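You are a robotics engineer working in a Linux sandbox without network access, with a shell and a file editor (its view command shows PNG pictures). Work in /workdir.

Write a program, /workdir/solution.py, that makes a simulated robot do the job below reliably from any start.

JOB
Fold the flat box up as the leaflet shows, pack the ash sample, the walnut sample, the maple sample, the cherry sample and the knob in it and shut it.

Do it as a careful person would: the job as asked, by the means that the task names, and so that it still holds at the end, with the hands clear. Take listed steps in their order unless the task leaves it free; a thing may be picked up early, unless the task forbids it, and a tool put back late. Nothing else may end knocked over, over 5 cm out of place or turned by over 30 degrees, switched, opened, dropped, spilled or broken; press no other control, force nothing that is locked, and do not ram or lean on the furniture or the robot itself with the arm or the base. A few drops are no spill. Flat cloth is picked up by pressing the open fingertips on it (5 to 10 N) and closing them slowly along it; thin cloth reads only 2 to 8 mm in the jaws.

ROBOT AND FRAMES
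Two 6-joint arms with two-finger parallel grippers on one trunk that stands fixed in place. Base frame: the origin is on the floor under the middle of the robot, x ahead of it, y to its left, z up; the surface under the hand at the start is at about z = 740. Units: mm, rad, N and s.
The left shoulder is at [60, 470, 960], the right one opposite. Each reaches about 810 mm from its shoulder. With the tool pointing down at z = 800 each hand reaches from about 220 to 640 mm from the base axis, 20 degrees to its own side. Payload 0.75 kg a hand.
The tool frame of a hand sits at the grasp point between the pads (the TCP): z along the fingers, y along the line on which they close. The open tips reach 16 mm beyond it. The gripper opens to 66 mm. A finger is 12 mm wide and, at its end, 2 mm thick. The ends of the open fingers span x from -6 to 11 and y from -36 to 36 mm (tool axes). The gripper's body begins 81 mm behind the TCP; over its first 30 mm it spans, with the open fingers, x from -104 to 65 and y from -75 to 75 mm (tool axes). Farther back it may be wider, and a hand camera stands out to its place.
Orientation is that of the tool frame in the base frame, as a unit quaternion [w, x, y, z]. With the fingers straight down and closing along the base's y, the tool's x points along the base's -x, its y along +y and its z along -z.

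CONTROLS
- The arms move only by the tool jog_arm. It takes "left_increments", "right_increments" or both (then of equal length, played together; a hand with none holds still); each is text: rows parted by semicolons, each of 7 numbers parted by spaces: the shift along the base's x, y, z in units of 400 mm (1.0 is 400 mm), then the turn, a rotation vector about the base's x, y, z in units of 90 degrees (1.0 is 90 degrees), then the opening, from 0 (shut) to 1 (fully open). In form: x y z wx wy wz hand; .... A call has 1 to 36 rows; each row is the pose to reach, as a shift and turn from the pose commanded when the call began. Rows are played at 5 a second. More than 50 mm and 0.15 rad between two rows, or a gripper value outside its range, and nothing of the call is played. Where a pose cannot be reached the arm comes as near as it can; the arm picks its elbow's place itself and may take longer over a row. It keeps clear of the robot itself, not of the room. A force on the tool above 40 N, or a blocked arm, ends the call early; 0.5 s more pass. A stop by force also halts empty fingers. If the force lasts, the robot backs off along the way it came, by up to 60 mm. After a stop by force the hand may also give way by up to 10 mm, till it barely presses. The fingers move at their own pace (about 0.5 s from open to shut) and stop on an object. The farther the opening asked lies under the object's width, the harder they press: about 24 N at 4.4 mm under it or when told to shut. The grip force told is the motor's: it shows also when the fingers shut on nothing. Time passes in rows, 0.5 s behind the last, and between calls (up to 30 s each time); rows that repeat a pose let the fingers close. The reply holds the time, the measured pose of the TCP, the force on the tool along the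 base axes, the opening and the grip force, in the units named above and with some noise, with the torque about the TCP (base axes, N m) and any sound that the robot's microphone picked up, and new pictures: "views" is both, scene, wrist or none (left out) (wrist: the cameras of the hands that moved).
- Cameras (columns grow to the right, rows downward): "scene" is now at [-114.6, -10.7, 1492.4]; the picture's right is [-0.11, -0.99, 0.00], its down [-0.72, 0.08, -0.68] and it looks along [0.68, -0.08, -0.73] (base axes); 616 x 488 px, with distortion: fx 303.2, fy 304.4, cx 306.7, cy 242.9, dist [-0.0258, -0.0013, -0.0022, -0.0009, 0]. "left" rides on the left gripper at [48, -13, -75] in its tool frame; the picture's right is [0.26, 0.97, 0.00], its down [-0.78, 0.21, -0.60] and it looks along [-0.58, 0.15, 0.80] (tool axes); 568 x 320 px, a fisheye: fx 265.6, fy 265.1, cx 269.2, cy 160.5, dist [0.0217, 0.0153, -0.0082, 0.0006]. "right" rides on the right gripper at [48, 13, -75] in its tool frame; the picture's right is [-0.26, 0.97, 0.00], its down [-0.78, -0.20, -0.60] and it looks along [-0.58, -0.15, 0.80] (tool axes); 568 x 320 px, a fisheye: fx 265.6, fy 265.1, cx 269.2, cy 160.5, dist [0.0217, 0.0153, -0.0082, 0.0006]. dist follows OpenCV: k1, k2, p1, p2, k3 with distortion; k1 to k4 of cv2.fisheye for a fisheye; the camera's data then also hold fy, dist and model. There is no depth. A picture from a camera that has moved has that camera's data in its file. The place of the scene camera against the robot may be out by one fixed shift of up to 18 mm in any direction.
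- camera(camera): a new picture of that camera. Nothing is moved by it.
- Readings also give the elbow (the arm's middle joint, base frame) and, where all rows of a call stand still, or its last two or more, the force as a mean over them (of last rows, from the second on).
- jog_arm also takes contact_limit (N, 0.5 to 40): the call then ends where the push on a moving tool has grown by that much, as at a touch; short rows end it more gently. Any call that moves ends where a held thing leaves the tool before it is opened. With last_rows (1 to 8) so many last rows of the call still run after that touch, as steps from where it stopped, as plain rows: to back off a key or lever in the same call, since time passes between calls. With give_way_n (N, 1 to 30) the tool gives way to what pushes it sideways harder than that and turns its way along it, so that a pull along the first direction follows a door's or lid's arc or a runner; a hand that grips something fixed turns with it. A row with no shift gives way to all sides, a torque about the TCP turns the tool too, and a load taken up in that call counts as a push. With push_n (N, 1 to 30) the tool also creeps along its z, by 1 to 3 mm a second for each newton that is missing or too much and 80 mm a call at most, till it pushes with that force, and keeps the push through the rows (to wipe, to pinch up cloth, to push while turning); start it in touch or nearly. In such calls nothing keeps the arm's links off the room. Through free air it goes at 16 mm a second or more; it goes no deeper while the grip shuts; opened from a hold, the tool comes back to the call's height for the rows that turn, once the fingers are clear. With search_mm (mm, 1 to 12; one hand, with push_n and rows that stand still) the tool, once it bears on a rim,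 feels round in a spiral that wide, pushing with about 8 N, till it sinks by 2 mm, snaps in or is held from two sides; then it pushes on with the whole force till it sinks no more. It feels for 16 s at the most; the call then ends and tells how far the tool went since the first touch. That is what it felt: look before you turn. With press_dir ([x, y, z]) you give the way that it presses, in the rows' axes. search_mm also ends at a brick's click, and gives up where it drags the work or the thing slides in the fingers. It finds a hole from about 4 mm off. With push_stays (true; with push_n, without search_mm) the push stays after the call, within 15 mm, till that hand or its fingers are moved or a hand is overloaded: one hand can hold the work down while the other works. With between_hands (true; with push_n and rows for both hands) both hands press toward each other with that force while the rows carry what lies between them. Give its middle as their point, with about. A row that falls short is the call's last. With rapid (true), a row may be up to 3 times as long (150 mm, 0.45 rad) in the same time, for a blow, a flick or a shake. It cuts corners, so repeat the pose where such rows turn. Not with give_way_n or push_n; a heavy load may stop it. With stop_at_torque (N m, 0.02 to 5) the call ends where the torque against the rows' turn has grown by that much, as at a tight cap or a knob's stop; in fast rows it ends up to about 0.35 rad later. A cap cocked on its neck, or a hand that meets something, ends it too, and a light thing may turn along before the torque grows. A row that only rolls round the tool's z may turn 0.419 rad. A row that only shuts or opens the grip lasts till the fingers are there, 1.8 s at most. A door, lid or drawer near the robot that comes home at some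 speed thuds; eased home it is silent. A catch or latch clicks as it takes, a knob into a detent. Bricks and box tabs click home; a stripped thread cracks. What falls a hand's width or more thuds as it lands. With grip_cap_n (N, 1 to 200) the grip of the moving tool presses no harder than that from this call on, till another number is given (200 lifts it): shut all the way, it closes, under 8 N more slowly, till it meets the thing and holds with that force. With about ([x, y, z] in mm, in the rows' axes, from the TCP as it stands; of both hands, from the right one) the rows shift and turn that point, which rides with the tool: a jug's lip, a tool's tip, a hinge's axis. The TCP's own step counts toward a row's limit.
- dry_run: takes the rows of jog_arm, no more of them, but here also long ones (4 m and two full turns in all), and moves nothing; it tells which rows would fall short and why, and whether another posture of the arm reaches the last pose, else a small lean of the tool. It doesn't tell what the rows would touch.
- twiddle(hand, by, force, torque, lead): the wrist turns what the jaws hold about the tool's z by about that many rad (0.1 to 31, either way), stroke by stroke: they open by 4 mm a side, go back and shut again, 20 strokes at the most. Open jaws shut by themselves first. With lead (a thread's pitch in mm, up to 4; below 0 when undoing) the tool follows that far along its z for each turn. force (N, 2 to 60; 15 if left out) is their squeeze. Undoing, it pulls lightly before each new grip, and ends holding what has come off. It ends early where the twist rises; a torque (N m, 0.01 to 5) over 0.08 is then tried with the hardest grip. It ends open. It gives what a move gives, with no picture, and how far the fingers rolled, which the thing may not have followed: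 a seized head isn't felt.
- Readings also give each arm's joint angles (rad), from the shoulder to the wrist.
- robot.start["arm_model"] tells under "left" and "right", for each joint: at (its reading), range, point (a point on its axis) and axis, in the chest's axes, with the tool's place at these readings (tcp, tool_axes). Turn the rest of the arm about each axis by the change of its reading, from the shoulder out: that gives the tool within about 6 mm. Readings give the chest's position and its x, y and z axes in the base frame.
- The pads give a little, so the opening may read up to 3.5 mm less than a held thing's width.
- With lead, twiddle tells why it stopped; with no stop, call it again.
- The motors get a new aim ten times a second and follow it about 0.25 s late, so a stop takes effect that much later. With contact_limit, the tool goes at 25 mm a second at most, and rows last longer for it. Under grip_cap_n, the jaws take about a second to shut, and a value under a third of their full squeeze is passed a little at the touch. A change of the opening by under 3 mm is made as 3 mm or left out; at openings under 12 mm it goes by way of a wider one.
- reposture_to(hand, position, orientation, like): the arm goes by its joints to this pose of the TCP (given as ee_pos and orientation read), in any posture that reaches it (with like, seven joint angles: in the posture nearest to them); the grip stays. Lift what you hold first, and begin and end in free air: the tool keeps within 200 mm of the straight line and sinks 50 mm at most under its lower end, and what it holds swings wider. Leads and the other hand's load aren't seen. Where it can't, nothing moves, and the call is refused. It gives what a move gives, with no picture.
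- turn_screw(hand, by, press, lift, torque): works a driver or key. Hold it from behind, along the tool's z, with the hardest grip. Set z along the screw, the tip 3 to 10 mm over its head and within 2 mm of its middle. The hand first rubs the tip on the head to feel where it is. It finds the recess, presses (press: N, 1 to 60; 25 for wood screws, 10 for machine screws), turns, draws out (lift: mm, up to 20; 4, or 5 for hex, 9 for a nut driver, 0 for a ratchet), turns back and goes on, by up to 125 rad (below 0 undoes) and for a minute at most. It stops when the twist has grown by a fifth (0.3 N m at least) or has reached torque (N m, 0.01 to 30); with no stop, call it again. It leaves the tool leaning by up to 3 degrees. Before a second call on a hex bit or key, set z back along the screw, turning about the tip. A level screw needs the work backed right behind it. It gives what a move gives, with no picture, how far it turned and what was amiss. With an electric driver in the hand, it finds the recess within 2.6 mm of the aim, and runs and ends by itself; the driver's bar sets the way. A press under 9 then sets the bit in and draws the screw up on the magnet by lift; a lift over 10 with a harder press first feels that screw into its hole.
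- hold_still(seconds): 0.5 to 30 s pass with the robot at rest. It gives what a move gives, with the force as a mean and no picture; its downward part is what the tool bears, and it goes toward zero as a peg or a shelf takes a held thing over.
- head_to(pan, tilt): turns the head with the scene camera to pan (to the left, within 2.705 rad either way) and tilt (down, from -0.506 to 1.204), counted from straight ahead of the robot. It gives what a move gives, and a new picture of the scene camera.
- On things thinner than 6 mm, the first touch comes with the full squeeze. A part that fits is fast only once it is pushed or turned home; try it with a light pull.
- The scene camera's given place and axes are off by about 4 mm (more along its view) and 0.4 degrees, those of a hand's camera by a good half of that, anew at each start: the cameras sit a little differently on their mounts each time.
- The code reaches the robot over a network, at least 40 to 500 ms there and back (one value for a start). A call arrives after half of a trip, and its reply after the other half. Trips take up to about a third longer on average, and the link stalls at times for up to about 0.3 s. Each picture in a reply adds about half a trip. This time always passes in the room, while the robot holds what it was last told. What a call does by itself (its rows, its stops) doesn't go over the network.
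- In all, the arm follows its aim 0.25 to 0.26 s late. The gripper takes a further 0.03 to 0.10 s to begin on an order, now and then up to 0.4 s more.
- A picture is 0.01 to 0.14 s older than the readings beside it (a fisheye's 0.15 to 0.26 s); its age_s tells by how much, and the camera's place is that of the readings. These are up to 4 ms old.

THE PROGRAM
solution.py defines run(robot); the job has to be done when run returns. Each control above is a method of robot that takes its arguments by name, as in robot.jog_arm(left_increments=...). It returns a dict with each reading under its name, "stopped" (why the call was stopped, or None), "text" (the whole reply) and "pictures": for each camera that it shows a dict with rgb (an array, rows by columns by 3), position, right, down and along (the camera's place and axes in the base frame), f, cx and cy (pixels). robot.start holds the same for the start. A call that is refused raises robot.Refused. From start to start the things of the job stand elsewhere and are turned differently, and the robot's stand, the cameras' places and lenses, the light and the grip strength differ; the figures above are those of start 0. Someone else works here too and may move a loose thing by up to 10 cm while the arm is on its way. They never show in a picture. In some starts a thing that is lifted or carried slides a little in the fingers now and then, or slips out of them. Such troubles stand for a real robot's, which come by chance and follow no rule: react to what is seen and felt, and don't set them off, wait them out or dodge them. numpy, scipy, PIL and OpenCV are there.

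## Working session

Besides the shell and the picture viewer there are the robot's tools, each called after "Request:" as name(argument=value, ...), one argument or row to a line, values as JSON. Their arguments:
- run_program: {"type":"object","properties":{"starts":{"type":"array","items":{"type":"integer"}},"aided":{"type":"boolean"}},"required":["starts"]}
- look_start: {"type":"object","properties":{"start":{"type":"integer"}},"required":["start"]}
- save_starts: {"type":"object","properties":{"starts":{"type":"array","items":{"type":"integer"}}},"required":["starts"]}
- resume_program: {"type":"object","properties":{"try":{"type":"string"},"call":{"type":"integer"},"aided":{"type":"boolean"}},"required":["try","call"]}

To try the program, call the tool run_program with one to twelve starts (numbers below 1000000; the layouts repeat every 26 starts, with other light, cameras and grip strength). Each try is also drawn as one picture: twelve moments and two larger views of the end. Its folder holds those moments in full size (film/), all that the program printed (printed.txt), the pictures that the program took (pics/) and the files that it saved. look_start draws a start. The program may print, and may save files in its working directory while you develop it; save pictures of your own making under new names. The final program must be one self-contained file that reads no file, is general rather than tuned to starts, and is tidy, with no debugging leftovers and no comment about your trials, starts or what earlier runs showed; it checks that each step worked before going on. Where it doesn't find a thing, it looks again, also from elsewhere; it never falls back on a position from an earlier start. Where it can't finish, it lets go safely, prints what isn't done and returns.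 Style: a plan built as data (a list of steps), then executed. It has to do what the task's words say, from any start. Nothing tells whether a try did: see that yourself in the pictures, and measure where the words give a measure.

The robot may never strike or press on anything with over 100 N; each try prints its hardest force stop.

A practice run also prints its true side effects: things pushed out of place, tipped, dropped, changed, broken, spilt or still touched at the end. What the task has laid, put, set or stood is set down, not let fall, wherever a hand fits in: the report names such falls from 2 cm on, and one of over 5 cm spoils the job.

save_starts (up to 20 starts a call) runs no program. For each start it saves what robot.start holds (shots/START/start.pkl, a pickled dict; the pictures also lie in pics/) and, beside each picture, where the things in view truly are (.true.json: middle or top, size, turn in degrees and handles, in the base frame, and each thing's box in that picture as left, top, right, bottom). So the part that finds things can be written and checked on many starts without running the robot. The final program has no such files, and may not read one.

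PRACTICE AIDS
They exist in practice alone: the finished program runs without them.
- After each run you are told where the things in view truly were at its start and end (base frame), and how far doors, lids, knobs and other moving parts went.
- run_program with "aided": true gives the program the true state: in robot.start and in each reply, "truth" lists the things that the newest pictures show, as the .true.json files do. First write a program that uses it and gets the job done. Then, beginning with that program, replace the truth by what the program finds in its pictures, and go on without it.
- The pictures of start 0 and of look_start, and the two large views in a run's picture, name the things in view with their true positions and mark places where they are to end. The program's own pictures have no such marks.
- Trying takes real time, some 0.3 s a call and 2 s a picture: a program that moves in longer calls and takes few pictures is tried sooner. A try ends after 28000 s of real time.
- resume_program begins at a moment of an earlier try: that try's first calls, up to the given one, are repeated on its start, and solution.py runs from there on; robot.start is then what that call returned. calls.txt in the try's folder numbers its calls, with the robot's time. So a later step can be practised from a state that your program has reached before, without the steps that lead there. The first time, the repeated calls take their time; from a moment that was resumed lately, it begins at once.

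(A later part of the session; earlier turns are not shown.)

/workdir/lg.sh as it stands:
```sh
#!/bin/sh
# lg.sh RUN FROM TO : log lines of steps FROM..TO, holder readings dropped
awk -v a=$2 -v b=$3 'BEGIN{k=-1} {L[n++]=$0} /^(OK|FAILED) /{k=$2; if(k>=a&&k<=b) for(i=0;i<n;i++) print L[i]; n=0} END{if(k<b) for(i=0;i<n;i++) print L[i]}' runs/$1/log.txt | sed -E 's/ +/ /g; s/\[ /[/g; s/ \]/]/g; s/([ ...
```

Request:
run_program(
  starts=[66,79,80,82,84,87,88,89,93,94],
  aided=true,
)

```text
start 66: the program ran to its end; ended at 1530 s after 820 calls; force stops 0; side effects: none; picture: runs/062_start66/film.png
truly, at the start (base frame, mm): flat box middle [443.0, -174.0, 741.0], turned 142.0 degrees; ash sample middle [380.0, 96.0, 749.0], turned -89.0 degrees; flat box inside top [442.0, -175.0, 743.0], turned 142.0 degrees; walnut sample middle [485.0, 74.0, 749.0], turned -91.0 degrees; maple sample middle [638.0, 95.0, 749.0], turned -98.0 degrees; cherry sample middle [457.0, 169.0, 749.0], turned -83.0 degrees; knob middle [580.0, 175.0, 754.0], turned -56.0 degrees; flat box right side middle [351.0, -102.0, 741.0], turned to 0.0 degrees (shut 90.0, open 0.0); flat box right back ear middle [279.0, -194.0, 741.0], turned to 0.0 degrees (shut 90.0, open 0.0); flat box back wall middle [371.0, -266.0, 741.0], turned to -0.0 degrees (shut 90.0, open 0.0); flat box right front ear middle [423.0, -9.0, 741.0], turned to -0.0 degrees (shut 90.0, open 0.0); flat box front wall middle [515.0, -82.0, 741.0], turned to -0.0 degrees (shut 90.0, open 0.0); flat box wall top middle [533.0, -59.0, 741.0], turned to -0.0 degrees (shut 90.0, open 0.0); flat box left side middle [535.0, -246.0, 741.0], turned to 0.0 degrees (shut 90.0, open 0.0); flat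 box inner wall middle [551.0, -37.0, 741.0], turned to -0.0 degrees (shut 90.0, open 0.0); flat box left back ear middle [463.0, -338.0, 741.0], turned to 0.0 degrees (shut 90.0, open 0.0)
truly, at the end (base frame, mm): flat box middle [419.0, 123.0, 741.0], turned 179.0 degrees; flat box wall top middle [421.0, 211.0, 793.0], turned to 88.3 degrees (shut 90.0, open 0.0); flat box lid flap middle [421.0, 203.0, 774.0], turned to 87.9 degrees (shut 90.0, open 0.0); flat box inner wall middle [421.0, 207.0, 768.0], turned to 90.9 degrees (shut 90.0, open 0.0); flat box right lid wing middle [332.0, 121.0, 774.0], turned to 89.9 degrees (shut 90.0, open 0.0); flat box right side middle [328.0, 124.0, 767.0], turned to 89.6 degrees (shut 90.0, open 0.0); flat box lid middle [419.0, 116.0, 794.0], turned to 91.7 degrees (shut 90.0, open 0.0); flat box left side middle [511.0, 121.0, 767.0], turned to 89.2 degrees (shut 90.0, open 0.0); flat box right back ear middle [355.0, 35.0, 767.0], turned to 89.4 degrees (shut 90.0, open 0.0); flat box back wall middle [418.0, 30.0, 767.0], turned to 87.5 degrees (shut 90.0, open 0.0)
truly, parts that move: flat box right side turns from 90 (shut) to 0 (open) degrees: 0 at the start, 0 to 159.1 on the way, 89.6 at the end; flat box right back ear turns from 90 (shut) to 0 (open) degrees: 0 at the start, -71.5 to 172 on the way, 89.4 at the end; flat box back wall turns from 90 (shut) to 0 (open) degrees: -0 at the start, -0.1 to 90.6 on the way, 87.5 at the end; flat box right front ear turns from 90 (shut) to 0 (open) degrees: -0 at the start, -71.6 to 157.3 on the way, 89.6 at the end; flat box front wall turns from 90 (shut) to 0 (open) degrees: -0 at the start, -0 to 90.5 on the way, 89.4 at the end; flat box wall top turns from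 90 (shut) to 0 (open) degrees: -0 at the start, -0 to 97.4 on the way, 88.3 at the end; flat box left side turns from 90 (shut) to 0 (open) degrees: 0 at the start, 0 to 160.1 on the way, 89.2 at the end; flat box inner wall turns from 90 (shut) to 0 (open) degrees: -0 at the start, -1.2 to 109.5 on the way, 90.9 at the end
INJECT slip walnut sample 0.68 at [477. 201. 780.] -> [476.0, 202.0, 749.0] tilt 0
clear a place to fold: the held thing left the tool
INJECT slip cherry sample 0.43 at [396. 306. 813.] -> [401.0, 306.0, 749.0] tilt 0
pack the cherry sample: the held thing left the tool
shut the lid: INJECT after swing
INJECT loose

start 79: the program ran to its end; ended at 1687 s after 760 calls; force stops 0; side effects: none; picture: runs/062_start79/film.png
truly, at the start (base frame, mm): flat box middle [387.0, -221.0, 741.0], turned 170.0 degrees; ash sample middle [346.0, 66.0, 749.0], turned -91.0 degrees; flat box inside top [387.0, -223.0, 743.0], turned 170.0 degrees; walnut sample middle [445.0, 63.0, 749.0], turned -68.0 degrees; maple sample middle [600.0, 85.0, 749.0], turned -103.0 degrees; cherry sample middle [393.0, 185.0, 749.0], turned -124.0 degrees; knob middle [558.0, 172.0, 754.0], turned -58.0 degrees; flat box right side middle [272.0, -201.0, 741.0], turned to 0.0 degrees (shut 90.0, open 0.0); flat box right front ear middle [292.0, -86.0, 741.0], turned to -0.0 degrees (shut 90.0, open 0.0); flat box front wall middle [407.0, -106.0, 741.0], turned to -0.0 degrees (shut 90.0, open 0.0); flat box wall top middle [412.0, -77.0, 741.0], turned to -0.0 degrees (shut 90.0, open 0.0); flat box inner wall middle [417.0, -49.0, 741.0], turned to -0.0 degrees (shut 90.0, open 0.0); flat box right back ear middle [252.0, -316.0, 741.0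], turned to 0.0 degrees (shut 90.0, open 0.0); flat box back wall middle [367.0, -337.0, 741.0], turned to -0.0 degrees (shut 90.0, open 0.0); flat box left side middle [503.0, -241.0, 741.0], turned to 0.0 degrees (shut 90.0, open 0.0); flat box left front ear middle [523.0, -126.0, 741.0], turned to -0.0 degrees (shut 90.0, open 0.0)
truly, at the end (base frame, mm): flat box middle [415.0, 127.0, 741.0], turned -180.0 degrees; flat box wall top middle [414.0, 216.0, 793.0], turned to 88.1 degrees (shut 90.0, open 0.0); flat box front wall middle [414.0, 219.0, 767.0], turned to 89.4 degrees (shut 90.0, open 0.0); flat box inner wall middle [414.0, 212.0, 768.0], turned to 91.0 degrees (shut 90.0, open 0.0); flat box lid flap middle [414.0, 207.0, 770.0], turned to 86.9 degrees (shut 90.0, open 0.0); flat box right lid wing middle [329.0, 123.0, 772.0], turned to 93.6 degrees (shut 90.0, open 0.0); flat box right side middle [323.0, 127.0, 767.0], turned to 89.3 degrees (shut 90.0, open 0.0); flat box lid middle [415.0, 120.0, 792.0], turned to 92.8 degrees (shut 90.0, open 0.0); flat box left side middle [506.0, 128.0, 767.0], turned to 89.8 degrees (shut 90.0, open 0.0); flat box right back ear middle [352.0, 38.0, 767.0], turned to 89.5 degrees (shut 90.0, open 0.0); flat box back wall middle [415.0, 34.0, 767.0], turned to 87.6 degrees (shut 90.0, open 0.0)
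truly, parts that move: flat box right side turns from 90 (shut) to 0 (open) degrees: 0 at the start, 0 to 158.2 on the way, 89.3 at the end; flat box right front ear turns from 90 (shut) to 0 (open) degrees: -0 at the start, -69.2 to 157.5 on the way, 89.6 at the end; flat box front wall turns from 90 (shut) to 0 (open) degrees: -0 at the start, -0 to 90.5 on the way, 89.4 at the end; flat box wall top turns from 90 (shut) to 0 (open) degrees: -0 at the start, -0 to 97.5 on the way, 88.1 at the end; flat box inner wall turns from 90 (shut) to 0 (open) degrees: -0 at the start, -0 to 109.5 on the way, 91 at the end; flat box right back ear turns from 90 (shut) to 0 (open) degrees: 0 at the start, -69.1 to 169.2 on the way, 89.5 at the end; flat box back wall turns from 90 (shut) to 0 (open) degrees: -0 at the start, -0.6 to 90.6 on the way, 87.6 at the end; flat box left side turns from 90 (shut) to 0 (open) degrees: 0 at the start, 0 to 160.1 on the way, 89.8 at the end
INJECT slip walnut sample 0.69 at [461. 204. 779.] -> [453.0, 206.0, 749.0] tilt 0
clear a place to fold: the held thing left the tool
INJECT slip maple sample 0.33 at [616. 304. 806.] -> [610.0, 308.0, 749.0] tilt 0
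pack the maple sample: the held thing left the tool
pack the maple sample: the maple sample lies otherwise than it seemed
shut the lid: INJECT after swing
INJECT loose

start 80: the program ran to its end; ended at 1178 s after 631 calls; force stops 0; side effects: walnut sample was let fall 4 cm into its place; picture: runs/062_start80/film.png
truly, at the start (base frame, mm): flat box middle [428.0, -236.0, 741.0], turned -174.0 degrees; ash sample middle [310.0, 25.0, 749.0], turned -95.0 degrees; flat box inside top [428.0, -238.0, 743.0], turned -174.0 degrees; walnut sample middle [407.0, 33.0, 749.0], turned -83.0 degrees; maple sample middle [550.0, 11.0, 749.0], turned -78.0 degrees; cherry sample middle [403.0, 141.0, 749.0], turned -96.0 degrees; knob middle [543.0, 102.0, 754.0], turned -83.0 degrees; flat box right front ear middle [299.0, -132.0, 741.0], turned to -0.0 degrees (shut 90.0, open 0.0); flat box front wall middle [415.0, -120.0, 741.0], turned to -0.0 degrees (shut 90.0, open 0.0); flat box wall top middle [412.0, -91.0, 741.0], turned to -0.0 degrees (shut 90.0, open 0.0); flat box right side middle [311.0, -249.0, 741.0], turned to 0.0 degrees (shut 90.0, open 0.0); flat box inner wall middle [410.0, -63.0, 741.0], turned to -0.0 degrees (shut 90.0, open 0.0); flat box left front ear middle [532.0, -107.0, 741.0], turned to -0.0 degrees (shut 90.0, open 0.0); flat box right back ear middle [324.0, -365.0, 741.0], turned to 0.0 degrees (shut 90.0, open 0.0); flat box left side middle [544.0, -224.0, 741.0], turned to 0.0 degrees (shut 90.0, open 0.0); flat box back wall middle [440.0, -353.0, 741.0], turned to -0.0 degrees (shut 90.0, open 0.0)
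truly, at the end (base frame, mm): flat box middle [410.0, 115.0, 741.0], turned 179.0 degrees; ash sample middle [366.0, 73.0, 752.0], turned 179.0 degrees; flat box inside top [410.0, 114.0, 743.0], turned 179.0 degrees; walnut sample middle [456.0, 89.0, 752.0], turned 179.0 degrees; maple sample middle [607.0, 299.0, 749.0], turned 179.0 degrees; cherry sample middle [319.0, 301.0, 749.0], turned 180.0 degrees; knob middle [534.0, 299.0, 754.0], turned -137.0 degrees; flat box lid flap middle [404.0, -156.0, 891.0], turned to 57.7 degrees (shut 90.0, open 0.0); flat box wall top middle [412.0, 204.0, 793.0], turned to 87.5 degrees (shut 90.0, open 0.0); flat box front wall middle [412.0, 207.0, 767.0], turned to 89.4 degrees (shut 90.0, open 0.0); flat box inner wall middle [412.0, 200.0, 768.0], turned to 91.7 degrees (shut 90.0, open 0.0); flat box right lid wing middle [318.0, -79.0, 835.0], turned to 88.5 degrees (shut 90.0, open 0.0); flat box lid middle [406.0, -90.0, 817.0], turned to 13.1 degrees (shut 90.0, open 0.0); flat box left side middle [502.0, 113.0, 767.0], turned to 89.9 degrees (shut 90.0, open 0.0); flat box right side middle [319.0, 117.0, 767.0], turned to 89.9 degrees (shut 90.0, open 0.0); flat box left lid wing middle [493.0, -83.0, 835.0], turned to 88.9 degrees (shut 90.0, open 0.0)
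truly, parts that move: flat box right front ear turns from 90 (shut) to 0 (open) degrees: -0 at the start, -69.4 to 156.4 on the way, 89.6 at the end; flat box front wall turns from 90 (shut) to 0 (open) degrees: -0 at the start, -0 to 90.6 on the way, 89.4 at the end; flat box wall top turns from 90 (shut) to 0 (open) degrees: -0 at the start, -0 to 97.3 on the way, 87.5 at the end; flat box right side turns from 90 (shut) to 0 (open) degrees: 0 at the start, 0 to 158.2 on the way, 89.9 at the end; flat box inner wall turns from 90 (shut) to 0 (open) degrees: -0 at the start, -0 to 109.3 on the way, 91.7 at the end; flat box left front ear turns from 90 (shut) to 0 (open) degrees: -0 at the start, -76.3 to 159.7 on the way, 89.6 at the end; flat box right back ear turns from 90 (shut) to 0 (open) degrees: 0 at the start, -69.3 to 172 on the way, 90.5 at the end; flat box left side turns from 90 (shut) to 0 (open) degrees: 0 at the start, 0 to 160.5 on the way, 89.9 at the end
INJECT slip walnut sample 0.66 at [443. 178. 783.] -> [434.0, 173.0, 749.0] tilt 0
clear a place to fold: the held thing left the tool
INJECT slip walnut sample 0.96 at [464. 103. 811.] -> [455.0, 100.0, 752.0] tilt 0
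pack the walnut sample: the held thing left the tool
CRASH 18 ~~~~~~~^^^^^^^^^^^^^^

start 82: the program ran to its end; ended at 1643 s after 773 calls; force stops 0; side effects: none; picture: runs/062_start82/film.png
truly, at the start (base frame, mm): flat box middle [370.0, -217.0, 741.0], turned -169.0 degrees; ash sample middle [303.0, 40.0, 749.0], turned -65.0 degrees; flat box inside top [370.0, -219.0, 743.0], turned -169.0 degrees; walnut sample middle [502.0, 39.0, 749.0], turned -88.0 degrees; maple sample middle [534.0, -44.0, 749.0], turned -77.0 degrees; cherry sample middle [352.0, 131.0, 749.0], turned -88.0 degrees; knob middle [544.0, 158.0, 754.0], turned -87.0 degrees; flat box inner wall middle [336.0, -46.0, 741.0], turned to -0.0 degrees (shut 90.0, open 0.0); flat box wall top middle [341.0, -74.0, 741.0], turned to -0.0 degrees (shut 90.0, open 0.0); flat box front wall middle [347.0, -102.0, 741.0], turned to -0.0 degrees (shut 90.0, open 0.0); flat box left front ear middle [462.0, -79.0, 741.0], turned to -0.0 degrees (shut 90.0, open 0.0); flat box right front ear middle [232.0, -125.0, 741.0], turned to -0.0 degrees (shut 90.0, open 0.0); flat box right side middle [255.0, -240.0, 741.0], turned to 0.0 degrees (shut 90.0, open 0.0); flat box left side middle [485.0, -194.0, 741.0], turned to 0.0 degrees (shut 90.0, open 0.0); flat box back wall middle [393.0, -332.0, 741.0], turned to -0.0 degrees (shut 90.0, open 0.0); flat box right back ear middle [278.0, -355.0, 741.0], turned to 0.0 degrees (shut 90.0, open 0.0)
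truly, at the end (base frame, mm): flat box middle [421.0, 124.0, 741.0], turned 179.0 degrees; flat box wall top middle [422.0, 213.0, 793.0], turned to 88.5 degrees (shut 90.0, open 0.0); flat box inner wall middle [422.0, 209.0, 768.0], turned to 90.7 degrees (shut 90.0, open 0.0); flat box lid flap middle [422.0, 204.0, 769.0], turned to 86.5 degrees (shut 90.0, open 0.0); flat box right side middle [329.0, 126.0, 767.0], turned to 89.4 degrees (shut 90.0, open 0.0); flat box right lid wing middle [334.0, 121.0, 771.0], turned to 90.5 degrees (shut 90.0, open 0.0); flat box lid middle [421.0, 117.0, 791.0], turned to 93.3 degrees (shut 90.0, open 0.0); flat box left side middle [512.0, 123.0, 767.0], turned to 89.9 degrees (shut 90.0, open 0.0); flat box right back ear middle [356.0, 37.0, 767.0], turned to 89.5 degrees (shut 90.0, open 0.0); flat box back wall middle [420.0, 32.0, 767.0], turned to 87.6 degrees (shut 90.0, open 0.0)
truly, parts that move: flat box inner wall turns from 90 (shut) to 0 (open) degrees: -0 at the start, -0 to 109.2 on the way, 90.7 at the end; flat box wall top turns from 90 (shut) to 0 (open) degrees: -0 at the start, -0 to 97.4 on the way, 88.5 at the end; flat box front wall turns from 90 (shut) to 0 (open) degrees: -0 at the start, -0 to 90.6 on the way, 89.5 at the end; flat box left front ear turns from 90 (shut) to 0 (open) degrees: -0 at the start, -77 to 160.6 on the way, 89.6 at the end; flat box right front ear turns from 90 (shut) to 0 (open) degrees: -0 at the start, -66.4 to 156.4 on the way, 89.6 at the end; flat box right side turns from 90 (shut) to 0 (open) degrees: 0 at the start, 0 to 157.6 on the way, 89.4 at the end; flat box left side turns from 90 (shut) to 0 (open) degrees: 0 at the start, 0 to 160.7 on the way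, 89.9 at the end; flat box back wall turns from 90 (shut) to 0 (open) degrees: -0 at the start, -0.1 to 90.5 on the way, 87.6 at the end
INJECT slip walnut sample 0.78 at [530. 231. 777.] -> [530.0, 228.0, 749.0] tilt 0
clear a place to fold: the held thing left the tool
clear a place to fold: the walnut sample lies otherwise than it seemed
INJECT slip knob 0.34 at [467. 307. 808.] -> [470.0, 306.0, 754.0] tilt 0
pack the knob: the held thing left the tool
shut the lid: INJECT after swing
INJECT loose

start 84: the program ran to its end; ended at 1176 s after 646 calls; force stops 0; side effects: sample walnut was dropped, not set down; walnut sample was let fall 6 cm into its place; picture: runs/062_start84/film.png
truly, at the start (base frame, mm): flat box middle [463.0, -247.0, 741.0], turned 175.0 degrees; ash sample middle [325.0, 55.0, 749.0], turned -123.0 degrees; flat box inside top [463.0, -249.0, 743.0], turned 175.0 degrees; walnut sample middle [449.0, 28.0, 749.0], turned -87.0 degrees; maple sample middle [595.0, 64.0, 749.0], turned -57.0 degrees; cherry sample middle [360.0, 155.0, 749.0], turned -115.0 degrees; knob middle [524.0, 144.0, 754.0], turned -57.0 degrees; flat box right side middle [346.0, -236.0, 741.0], turned to 0.0 degrees (shut 90.0, open 0.0); flat box right front ear middle [358.0, -119.0, 741.0], turned to -0.0 degrees (shut 90.0, open 0.0); flat box front wall middle [474.0, -131.0, 741.0], turned to -0.0 degrees (shut 90.0, open 0.0); flat box wall top middle [477.0, -102.0, 741.0], turned to -0.0 degrees (shut 90.0, open 0.0); flat box right back ear middle [336.0, -353.0, 741.0], turned to 0.0 degrees (shut 90.0, open 0.0); flat box inner wall middle [480.0, -74.0, 741.0], turned to -0.0 degrees (shut 90.0, open 0.0);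 flat box back wall middle [452.0, -364.0, 741.0], turned to -0.0 degrees (shut 90.0, open 0.0); flat box left side middle [580.0, -258.0, 741.0], turned to 0.0 degrees (shut 90.0, open 0.0); flat box left front ear middle [591.0, -141.0, 741.0], turned to -0.0 degrees (shut 90.0, open 0.0)
truly, at the end (base frame, mm): flat box middle [421.0, 121.0, 741.0], turned 179.0 degrees; ash sample middle [378.0, 80.0, 752.0], turned 179.0 degrees; flat box inside top [421.0, 119.0, 743.0], turned 179.0 degrees; walnut sample middle [483.0, 147.0, 752.0], turned 179.0 degrees; maple sample middle [613.0, 303.0, 749.0], turned 180.0 degrees; cherry sample middle [325.0, 307.0, 749.0], turned -180.0 degrees; knob middle [471.0, 304.0, 754.0], turned -113.0 degrees; flat box lid flap middle [414.0, -161.0, 881.0], turned to 58.2 degrees (shut 90.0, open 0.0); flat box wall top middle [423.0, 209.0, 793.0], turned to 89.4 degrees (shut 90.0, open 0.0); flat box front wall middle [423.0, 213.0, 767.0], turned to 89.4 degrees (shut 90.0, open 0.0); flat box inner wall middle [423.0, 206.0, 767.0], turned to 89.8 degrees (shut 90.0, open 0.0); flat box right lid wing middle [328.0, -78.0, 833.0], turned to 88.1 degrees (shut 90.0, open 0.0); flat box lid middle [416.0, -87.0, 814.0], turned to -0.4 degrees (shut 90.0, open 0.0); flat box left side middle [512.0, 119.0, 767.0], turned to 89.9 degrees (shut 90.0, open 0.0); flat box right side middle [329.0, 123.0, 767.0], turned to 89.6 degrees (shut 90.0, open 0.0); flat box left lid wing middle [503.0, -82.0, 833.0], turned to 89.6 degrees (shut 90.0, open 0.0)
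truly, parts that move: flat box right side turns from 90 (shut) to 0 (open) degrees: 0 at the start, 0 to 158.1 on the way, 89.6 at the end; flat box right front ear turns from 90 (shut) to 0 (open) degrees: -0 at the start, -68.2 to 156.5 on the way, 89.6 at the end; flat box front wall turns from 90 (shut) to 0 (open) degrees: -0 at the start, -0 to 90.9 on the way, 89.4 at the end; flat box wall top turns from 90 (shut) to 0 (open) degrees: -0 at the start, -0 to 97.1 on the way, 89.4 at the end; flat box right back ear turns from 90 (shut) to 0 (open) degrees: 0 at the start, -68.2 to 171.8 on the way, 90.1 at the end; flat box inner wall turns from 90 (shut) to 0 (open) degrees: -0 at the start, -0 to 109.5 on the way, 89.8 at the end; flat box back wall turns from 90 (shut) to 0 (open) degrees: -0 at the start, -0.1 to 32.4 on the way, 32.2 at the end; flat box left side turns from 90 (shut) to 0 (open) degrees: 0 at the start, 0 to 159.9 on the way, 89.9 at the end
INJECT slip cherry sample 0.78 at [337. 262. 785.] -> [336.0, 263.0, 749.0] tilt 0
clear a place to fold: the held thing left the tool
INJECT slip walnut sample 0.83 at [485. 144. 812.] -> [483.0, 147.0, 752.0] tilt 0
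pack the walnut sample: the held thing left the tool
CRASH 18 ~~~~~~~^^^^^^^^^^^^^^

start 87: the program ran to its end; ended at 1239 s after 655 calls; force stops 0; side effects: maple sample was let fall 2 cm into its place; picture: runs/062_start87/film.png
truly, at the start (base frame, mm): flat box middle [494.0, -245.0, 741.0], turned -179.0 degrees; ash sample middle [323.0, -44.0, 749.0], turned -89.0 degrees; flat box inside top [494.0, -246.0, 743.0], turned -179.0 degrees; walnut sample middle [398.0, 72.0, 749.0], turned -98.0 degrees; maple sample middle [594.0, 54.0, 749.0], turned -108.0 degrees; cherry sample middle [496.0, 56.0, 749.0], turned -106.0 degrees; knob middle [545.0, 160.0, 754.0], turned -99.0 degrees; flat box right front ear middle [376.0, -128.0, 741.0], turned to -0.0 degrees (shut 90.0, open 0.0); flat box right side middle [377.0, -246.0, 741.0], turned to 0.0 degrees (shut 90.0, open 0.0); flat box front wall middle [493.0, -127.0, 741.0], turned to -0.0 degrees (shut 90.0, open 0.0); flat box wall top middle [493.0, -99.0, 741.0], turned to -0.0 degrees (shut 90.0, open 0.0); flat box inner wall middle [493.0, -70.0, 741.0], turned to -0.0 degrees (shut 90.0, open 0.0); flat box right back ear middle [379.0, -362.0, 741.0], turned to 0.0 degrees (shut 90.0, open 0.0); flat box back wall middle [496.0, -362.0, 741.0], turned to -0.0 degrees (shut 90.0, open 0.0); flat box left front ear middle [610.0, -126.0, 741.0], turned to -0.0 degrees (shut 90.0, open 0.0); flat box left side middle [612.0, -244.0, 741.0], turned to 0.0 degrees (shut 90.0, open 0.0)
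truly, at the end (base frame, mm): flat box middle [423.0, 119.0, 741.0], turned 180.0 degrees; ash sample middle [382.0, 66.0, 752.0], turned 176.0 degrees; flat box inside top [422.0, 117.0, 743.0], turned 180.0 degrees; walnut sample middle [461.0, 65.0, 752.0], turned -179.0 degrees; maple sample middle [432.0, 165.0, 752.0], turned 176.0 degrees; cherry sample middle [544.0, 303.0, 749.0], turned -180.0 degrees; knob middle [473.0, 304.0, 754.0], turned -155.0 degrees; flat box lid flap middle [421.0, -171.0, 868.0], turned to 59.2 degrees (shut 90.0, open 0.0); flat box wall top middle [423.0, 207.0, 793.0], turned to 85.6 degrees (shut 90.0, open 0.0); flat box front wall middle [423.0, 211.0, 767.0], turned to 89.5 degrees (shut 90.0, open 0.0); flat box inner wall middle [423.0, 204.0, 768.0], turned to 93.5 degrees (shut 90.0, open 0.0); flat box right lid wing middle [334.0, -87.0, 826.0], turned to 89.0 degrees (shut 90.0, open 0.0); flat box lid middle [421.0, -94.0, 807.0], turned to -1.4 degrees (shut 90.0, open 0.0); flat box left side middle [514.0, 118.0, 767.0], turned to 89.8 degrees (shut 90.0, open 0.0); flat box right side middle [331.0, 119.0, 767.0], turned to 89.9 degrees (shut 90.0, open 0.0); flat box left lid wing middle [508.0, -88.0, 826.0], turned to 89.5 degrees (shut 90.0, open 0.0)
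truly, parts that move: flat box right front ear turns from 90 (shut) to 0 (open) degrees: -0 at the start, -69.8 to 156.6 on the way, 89.6 at the end; flat box right side turns from 90 (shut) to 0 (open) degrees: 0 at the start, 0 to 158.4 on the way, 89.9 at the end; flat box front wall turns from 90 (shut) to 0 (open) degrees: -0 at the start, -0 to 90.5 on the way, 89.5 at the end; flat box wall top turns from 90 (shut) to 0 (open) degrees: -0 at the start, -0 to 97.2 on the way, 85.6 at the end; flat box inner wall turns from 90 (shut) to 0 (open) degrees: -0 at the start, -0 to 109.5 on the way, 93.5 at the end; flat box right back ear turns from 90 (shut) to 0 (open) degrees: 0 at the start, -69.8 to 172 on the way, 86.6 at the end; flat box back wall turns from 90 (shut) to 0 (open) degrees: -0 at the start, -0.1 to 33.6 on the way, 29.3 at the end; flat box left front ear turns from 90 (shut) to 0 (open) degrees: -0 at the start, -76.1 to 160.1 on the way, 89.6 at the end
INJECT slip maple sample 0.25 at [591.  59. 778.] -> [586.0, 57.0, 749.0] tilt 0
clear a place to fold: the held thing left the tool
INJECT slip maple sample 0.89 at [434. 186. 814.] -> [446.0, 179.0, 776.0] tilt 53
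pack the maple sample: the held thing left the tool
CRASH 19 ~~~~~~~^^^^^^^^^^^^^^

start 88: the program ran to its end; ended at 1294 s after 676 calls; force stops 0; side effects: sample knob was dropped, not set down; knob was let fall 6 cm into its place; picture: runs/062_start88/film.png
truly, at the start (base frame, mm): flat box middle [457.0, -195.0, 741.0], turned -171.0 degrees; ash sample middle [361.0, 59.0, 749.0], turned -106.0 degrees; flat box inside top [457.0, -197.0, 743.0], turned -171.0 degrees; walnut sample middle [455.0, 60.0, 749.0], turned -94.0 degrees; maple sample middle [547.0, 55.0, 749.0], turned -88.0 degrees; cherry sample middle [338.0, 142.0, 749.0], turned -86.0 degrees; knob middle [513.0, 137.0, 754.0], turned -116.0 degrees; flat box right side middle [341.0, -213.0, 741.0], turned to 0.0 degrees (shut 90.0, open 0.0); flat box right front ear middle [324.0, -97.0, 741.0], turned to -0.0 degrees (shut 90.0, open 0.0); flat box front wall middle [439.0, -79.0, 741.0], turned to -0.0 degrees (shut 90.0, open 0.0); flat box right back ear middle [359.0, -328.0, 741.0], turned to 0.0 degrees (shut 90.0, open 0.0); flat box wall top middle [435.0, -51.0, 741.0], turned to -0.0 degrees (shut 90.0, open 0.0); flat box back wall middle [475.0, -311.0, 741.0], turned to -0.0 degrees (shut 90.0, open 0.0); flat box inner wall middle [431.0, -22.0, 741.0], turned to -0.0 degrees (shut 90.0, open 0.0); flat box left side middle [573.0, -177.0, 741.0], turned to 0.0 degrees (shut 90.0, open 0.0); flat box left front ear middle [555.0, -61.0, 741.0], turned to -0.0 degrees (shut 90.0, open 0.0)
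truly, at the end (base frame, mm): flat box middle [418.0, 119.0, 741.0], turned 179.0 degrees; ash sample middle [376.0, 76.0, 752.0], turned 179.0 degrees; flat box inside top [418.0, 117.0, 743.0], turned 179.0 degrees; walnut sample middle [456.0, 76.0, 752.0], turned 179.0 degrees; maple sample middle [376.0, 156.0, 752.0], turned 179.0 degrees; cherry sample middle [458.0, 154.0, 752.0], turned 179.0 degrees; knob middle [550.0, 372.0, 747.0], turned -1.0 degrees; flat box lid flap middle [413.0, -156.0, 887.0], turned to 63.1 degrees (shut 90.0, open 0.0); flat box wall top middle [419.0, 207.0, 793.0], turned to 87.8 degrees (shut 90.0, open 0.0); flat box front wall middle [419.0, 210.0, 767.0], turned to 89.4 degrees (shut 90.0, open 0.0); flat box inner wall middle [419.0, 203.0, 768.0], turned to 91.4 degrees (shut 90.0, open 0.0); flat box right lid wing middle [328.0, -78.0, 835.0], turned to 93.8 degrees (shut 90.0, open 0.0); flat box lid middle [414.0, -88.0, 817.0], turned to 4.1 degrees (shut 90.0, open 0.0); flat box left side middle [509.0, 117.0, 767.0], turned to 89.9 degrees (shut 90.0, open 0.0); flat box right side middle [326.0, 120.0, 767.0], turned to 89.3 degrees (shut 90.0, open 0.0); flat box left lid wing middle [501.0, -81.0, 835.0], turned to 90.1 degrees (shut 90.0, open 0.0)
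truly, parts that move: flat box right side turns from 90 (shut) to 0 (open) degrees: 0 at the start, 0 to 158.2 on the way, 89.3 at the end; flat box right front ear turns from 90 (shut) to 0 (open) degrees: -0 at the start, -68.6 to 158 on the way, 89.6 at the end; flat box front wall turns from 90 (shut) to 0 (open) degrees: -0 at the start, -0 to 90.6 on the way, 89.4 at the end; flat box right back ear turns from 90 (shut) to 0 (open) degrees: 0 at the start, -68.6 to 172 on the way, 92.1 at the end; flat box wall top turns from 90 (shut) to 0 (open) degrees: -0 at the start, -0 to 97.5 on the way, 87.8 at the end; flat box back wall turns from 90 (shut) to 0 (open) degrees: -0 at the start, -0.4 to 31.7 on the way, 30.7 at the end; flat box inner wall turns from 90 (shut) to 0 (open) degrees: -0 at the start, -0 to 109.6 on the way, 91.4 at the end; flat box left side turns from 90 (shut) to 0 (open) degrees: 0 at the start, 0 to 159.9 on the way, 89.9 at the end
INJECT slip knob 0.97 at [474. 289. 786.] -> [486.0, 206.0, 756.0] tilt 76
clear a place to fold: the held thing left the tool
INJECT slip knob 0.68 at [447. 230. 818.] -> [550.0, 372.0, 747.0] tilt 118
pack the knob: the held thing left the tool
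CRASH 21 ~~~~~~~^^^^^^^^^^^^^^

start 89: the program ran to its end; ended at 1804 s after 778 calls; force stops 0; side effects: none; picture: runs/062_start89/film.png
truly, at the start (base frame, mm): flat box middle [399.0, -221.0, 741.0], turned -165.0 degrees; ash sample middle [344.0, 25.0, 749.0], turned -72.0 degrees; flat box inside top [400.0, -223.0, 743.0], turned -165.0 degrees; walnut sample middle [473.0, 40.0, 749.0], turned -68.0 degrees; maple sample middle [582.0, 18.0, 749.0], turned -113.0 degrees; cherry sample middle [357.0, 139.0, 749.0], turned -109.0 degrees; knob middle [569.0, 122.0, 754.0], turned -53.0 degrees; flat box inner wall middle [355.0, -52.0, 741.0], turned to -0.0 degrees (shut 90.0, open 0.0); flat box wall top middle [363.0, -80.0, 741.0], turned to -0.0 degrees (shut 90.0, open 0.0); flat box left front ear middle [483.0, -78.0, 741.0], turned to -0.0 degrees (shut 90.0, open 0.0); flat box front wall middle [370.0, -108.0, 741.0], turned to -0.0 degrees (shut 90.0, open 0.0); flat box right front ear middle [257.0, -137.0, 741.0], turned to -0.0 degrees (shut 90.0, open 0.0); flat box right side middle [286.0, -251.0, 741.0], turned to 0.0 degrees (shut 90.0, open 0.0); flat box right back ear middle [315.0, -364.0, 741.0], turned to 0.0 degrees (shut 90.0, open 0.0); flat box back wall middle [429.0, -335.0, 741.0], turned to -0.0 degrees (shut 90.0, open 0.0); flat box left side middle [513.0, -192.0, 741.0], turned to 0.0 degrees (shut 90.0, open 0.0)
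truly, at the end (base frame, mm): flat box middle [409.0, 130.0, 741.0], turned 179.0 degrees; flat box wall top middle [410.0, 219.0, 793.0], turned to 88.7 degrees (shut 90.0, open 0.0); flat box front wall middle [410.0, 222.0, 767.0], turned to 89.4 degrees (shut 90.0, open 0.0); flat box inner wall middle [410.0, 215.0, 768.0], turned to 90.5 degrees (shut 90.0, open 0.0); flat box lid flap middle [410.0, 211.0, 766.0], turned to 86.1 degrees (shut 90.0, open 0.0); flat box right side middle [317.0, 131.0, 767.0], turned to 89.5 degrees (shut 90.0, open 0.0); flat box right lid wing middle [324.0, 127.0, 770.0], turned to 94.6 degrees (shut 90.0, open 0.0); flat box lid middle [409.0, 124.0, 790.0], turned to 93.8 degrees (shut 90.0, open 0.0); flat box left side middle [501.0, 129.0, 767.0], turned to 89.9 degrees (shut 90.0, open 0.0); flat box right back ear middle [345.0, 43.0, 767.0], turned to 90.1 degrees (shut 90.0, open 0.0); flat box back wall middle [408.0, 38.0, 767.0], turned to 88.0 degrees (shut 90.0, open 0.0); leaflet middle [747.0, -318.0, 873.0], turned -92.0 degrees
truly, parts that move: flat box inner wall turns from 90 (shut) to 0 (open) degrees: -0 at the start, -0 to 109.4 on the way, 90.5 at the end; flat box wall top turns from 90 (shut) to 0 (open) degrees: -0 at the start, -0 to 96.9 on the way, 88.7 at the end; flat box left front ear turns from 90 (shut) to 0 (open) degrees: -0 at the start, -67.7 to 161.4 on the way, 89.6 at the end; flat box front wall turns from 90 (shut) to 0 (open) degrees: -0 at the start, -0 to 91 on the way, 89.4 at the end; flat box right front ear turns from 90 (shut) to 0 (open) degrees: -0 at the start, -68.2 to 158.6 on the way, 89.6 at the end; flat box right side turns from 90 (shut) to 0 (open) degrees: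 0 at the start, 0 to 158 on the way, 89.5 at the end; flat box right back ear turns from 90 (shut) to 0 (open) degrees: 0 at the start, -68.2 to 172 on the way, 90.1 at the end; flat box back wall turns from 90 (shut) to 0 (open) degrees: -0 at the start, -0.1 to 90.5 on the way, 88 at the end
INJECT slip walnut sample 0.66 at [477. 191. 781.] -> [470.0, 190.0, 749.0] tilt 0
clear a place to fold: the held thing left the tool
INJECT slip knob 0.27 at [545. 305. 797.] -> [583.0, 276.0, 754.0] tilt 180
pack the knob: the held thing left the tool
shut the lid: INJECT after swing
INJECT loose

start 93: the program ran to its end; ended at 1484 s after 751 calls; force stops 0; side effects: none; picture: runs/062_start93/film.png
truly, at the start (base frame, mm): flat box middle [449.0, -235.0, 741.0], turned -162.0 degrees; ash sample middle [305.0, 69.0, 749.0], turned -88.0 degrees; flat box inside top [450.0, -237.0, 743.0], turned -162.0 degrees; walnut sample middle [470.0, 56.0, 749.0], turned -101.0 degrees; maple sample middle [572.0, -7.0, 749.0], turned -88.0 degrees; cherry sample middle [440.0, 164.0, 749.0], turned -62.0 degrees; knob middle [541.0, 160.0, 754.0], turned -76.0 degrees; flat box right side middle [337.0, -270.0, 741.0], turned to 0.0 degrees (shut 90.0, open 0.0); flat box right front ear middle [302.0, -158.0, 741.0], turned to -0.0 degrees (shut 90.0, open 0.0); flat box inner wall middle [397.0, -69.0, 741.0], turned to -0.0 degrees (shut 90.0, open 0.0); flat box front wall middle [414.0, -123.0, 741.0], turned to -0.0 degrees (shut 90.0, open 0.0); flat box wall top middle [405.0, -96.0, 741.0], turned to -0.0 degrees (shut 90.0, open 0.0); flat box right back ear middle [373.0, -382.0, 741.0], turned to 0.0 degrees (shut 90.0, open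 0.0); flat box back wall middle [484.0, -347.0, 741.0], turned to -0.0 degrees (shut 90.0, open 0.0); flat box left side middle [561.0, -200.0, 741.0], turned to 0.0 degrees (shut 90.0, open 0.0); flat box left front ear middle [525.0, -88.0, 741.0], turned to -0.0 degrees (shut 90.0, open 0.0)
truly, at the end (base frame, mm): flat box middle [421.0, 129.0, 741.0], turned 180.0 degrees; flat box inside top [421.0, 127.0, 743.0], turned 180.0 degrees; flat box wall top middle [421.0, 217.0, 793.0], turned to 87.5 degrees (shut 90.0, open 0.0); flat box front wall middle [421.0, 221.0, 767.0], turned to 89.4 degrees (shut 90.0, open 0.0); flat box inner wall middle [421.0, 213.0, 768.0], turned to 91.7 degrees (shut 90.0, open 0.0); flat box lid flap middle [421.0, 209.0, 770.0], turned to 86.8 degrees (shut 90.0, open 0.0); flat box right side middle [329.0, 129.0, 767.0], turned to 89.3 degrees (shut 90.0, open 0.0); flat box right lid wing middle [333.0, 125.0, 772.0], turned to 88.4 degrees (shut 90.0, open 0.0); flat box lid middle [421.0, 122.0, 792.0], turned to 92.9 degrees (shut 90.0, open 0.0); flat box left side middle [512.0, 128.0, 767.0], turned to 89.9 degrees (shut 90.0, open 0.0); flat box right back ear middle [357.0, 41.0, 767.0], turned to 89.5 degrees (shut 90.0, open 0.0); flat box back wall middle [420.0, 36.0, 767.0], turned to 87.6 degrees (shut 90.0, open 0.0)
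truly, parts that move: flat box right side turns from 90 (shut) to 0 (open) degrees: 0 at the start, 0 to 158.3 on the way, 89.3 at the end; flat box right front ear turns from 90 (shut) to 0 (open) degrees: -0 at the start, -69.4 to 156.1 on the way, 89.6 at the end; flat box inner wall turns from 90 (shut) to 0 (open) degrees: -0 at the start, -0 to 109.2 on the way, 91.7 at the end; flat box front wall turns from 90 (shut) to 0 (open) degrees: -0 at the start, -0 to 90.8 on the way, 89.4 at the end; flat box wall top turns from 90 (shut) to 0 (open) degrees: -0 at the start, -0 to 97.2 on the way, 87.5 at the end; flat box right back ear turns from 90 (shut) to 0 (open) degrees: 0 at the start, -69.4 to 172 on the way, 89.5 at the end; flat box back wall turns from 90 (shut) to 0 (open) degrees: -0 at the start, -0.1 to 90.5 on the way, 87.6 at the end; flat box left side turns from 90 (shut) to 0 (open) degrees: 0 at the start, 0 to 159.9 on the way, 89.9 at the end
INJECT slip maple sample 0.77 at [574. 216. 787.] -> [575.0, 213.0, 749.0] tilt 0
clear a place to fold: the held thing left the tool
INJECT slip knob 0.33 at [471. 305. 810.] -> [552.0, 278.0, 756.0] tilt 76
pack the knob: the held thing left the tool
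INJECT loose

start 94: the program ran to its end; ended at 1185 s after 635 calls; force stops 0; side effects: sample ash was dropped, not set down; ash sample was let fall 5 cm into its place; picture: runs/062_start94/film.png
truly, at the start (base frame, mm): flat box middle [390.0, -216.0, 741.0], turned 168.0 degrees; ash sample middle [326.0, 105.0, 749.0], turned -74.0 degrees; flat box inside top [390.0, -218.0, 743.0], turned 168.0 degrees; walnut sample middle [449.0, 56.0, 749.0], turned -105.0 degrees; maple sample middle [565.0, 71.0, 749.0], turned -78.0 degrees; cherry sample middle [420.0, 154.0, 749.0], turned -79.0 degrees; knob middle [573.0, 163.0, 754.0], turned -77.0 degrees; flat box right front ear middle [299.0, -77.0, 741.0], turned to -0.0 degrees (shut 90.0, open 0.0); flat box right side middle [275.0, -192.0, 741.0], turned to 0.0 degrees (shut 90.0, open 0.0); flat box front wall middle [414.0, -101.0, 741.0], turned to -0.0 degrees (shut 90.0, open 0.0); flat box wall top middle [419.0, -73.0, 741.0], turned to -0.0 degrees (shut 90.0, open 0.0); flat box inner wall middle [425.0, -45.0, 741.0], turned to -0.0 degrees (shut 90.0, open 0.0); flat box right back ear middle [252.0, -307.0, 741.0], turned to 0.0 degrees (shut 90.0, open 0.0); flat box back wall middle [366.0, -331.0, 741.0], turned to -0.0 degrees (shut 90.0, open 0.0); flat box left front ear middle [528.0, -125.0, 741.0], turned to -0.0 degrees (shut 90.0, open 0.0); flat box left side middle [505.0, -240.0, 741.0], turned to 0.0 degrees (shut 90.0, open 0.0)
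truly, at the end (base frame, mm): flat box middle [417.0, 119.0, 741.0], turned 179.0 degrees; ash sample middle [360.0, 153.0, 752.0], turned -180.0 degrees; flat box inside top [417.0, 117.0, 743.0], turned 179.0 degrees; walnut sample middle [468.0, 304.0, 749.0], turned -180.0 degrees; maple sample middle [609.0, 303.0, 749.0], turned 180.0 degrees; cherry sample middle [395.0, 305.0, 749.0], turned -180.0 degrees; knob middle [537.0, 302.0, 754.0], turned -137.0 degrees; flat box lid flap middle [413.0, -153.0, 889.0], turned to 61.7 degrees (shut 90.0, open 0.0); flat box wall top middle [419.0, 208.0, 793.0], turned to 88.2 degrees (shut 90.0, open 0.0); flat box front wall middle [419.0, 211.0, 767.0], turned to 89.4 degrees (shut 90.0, open 0.0); flat box inner wall middle [418.0, 204.0, 768.0], turned to 91.0 degrees (shut 90.0, open 0.0); flat box right lid wing middle [327.0, -77.0, 834.0], turned to 88.0 degrees (shut 90.0, open 0.0); flat box lid middle [414.0, -88.0, 816.0], turned to 11.5 degrees (shut 90.0, open 0.0); flat box left side middle [509.0, 118.0, 767.0], turned to 90.1 degrees (shut 90.0, open 0.0); flat box right side middle [326.0, 120.0, 767.0], turned to 89.9 degrees (shut 90.0, open 0.0); flat box left lid wing middle [501.0, -80.0, 834.0], turned to 90.4 degrees (shut 90.0, open 0.0)
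truly, parts that move: flat box right front ear turns from 90 (shut) to 0 (open) degrees: -0 at the start, -70.5 to 155.8 on the way, 89.6 at the end; flat box right side turns from 90 (shut) to 0 (open) degrees: 0 at the start, 0 to 158.7 on the way, 89.9 at the end; flat box front wall turns from 90 (shut) to 0 (open) degrees: -0 at the start, -0.1 to 90.5 on the way, 89.4 at the end; flat box wall top turns from 90 (shut) to 0 (open) degrees: -0 at the start, -0 to 98 on the way, 88.2 at the end; flat box inner wall turns from 90 (shut) to 0 (open) degrees: -0 at the start, -0 to 109.3 on the way, 91 at the end; flat box right back ear turns from 90 (shut) to 0 (open) degrees: 0 at the start, -70.4 to 172 on the way, 90.5 at the end; flat box back wall turns from 90 (shut) to 0 (open) degrees: -0 at the start, -0.1 to 75.2 on the way, 25.5 at the end; flat box left front ear turns from 90 (shut) to 0 (open) degrees: -0 at the start, -75.4 to 160.9 on the way, 89.6 at the end
INJECT slip ash sample 0.68 at [327. 216. 784.] -> [324.0, 212.0, 749.0] tilt 0
clear a place to fold: the held thing left the tool
clear a place to fold: the fingers do not get past the maple sample
INJECT slip ash sample 0.78 at [363. 157. 810.] -> [360.0, 156.0, 752.0] tilt 0
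pack the ash sample: the held thing left the tool
CRASH 17 ~~~~~~~^^^^^^^^^^^^^^
```

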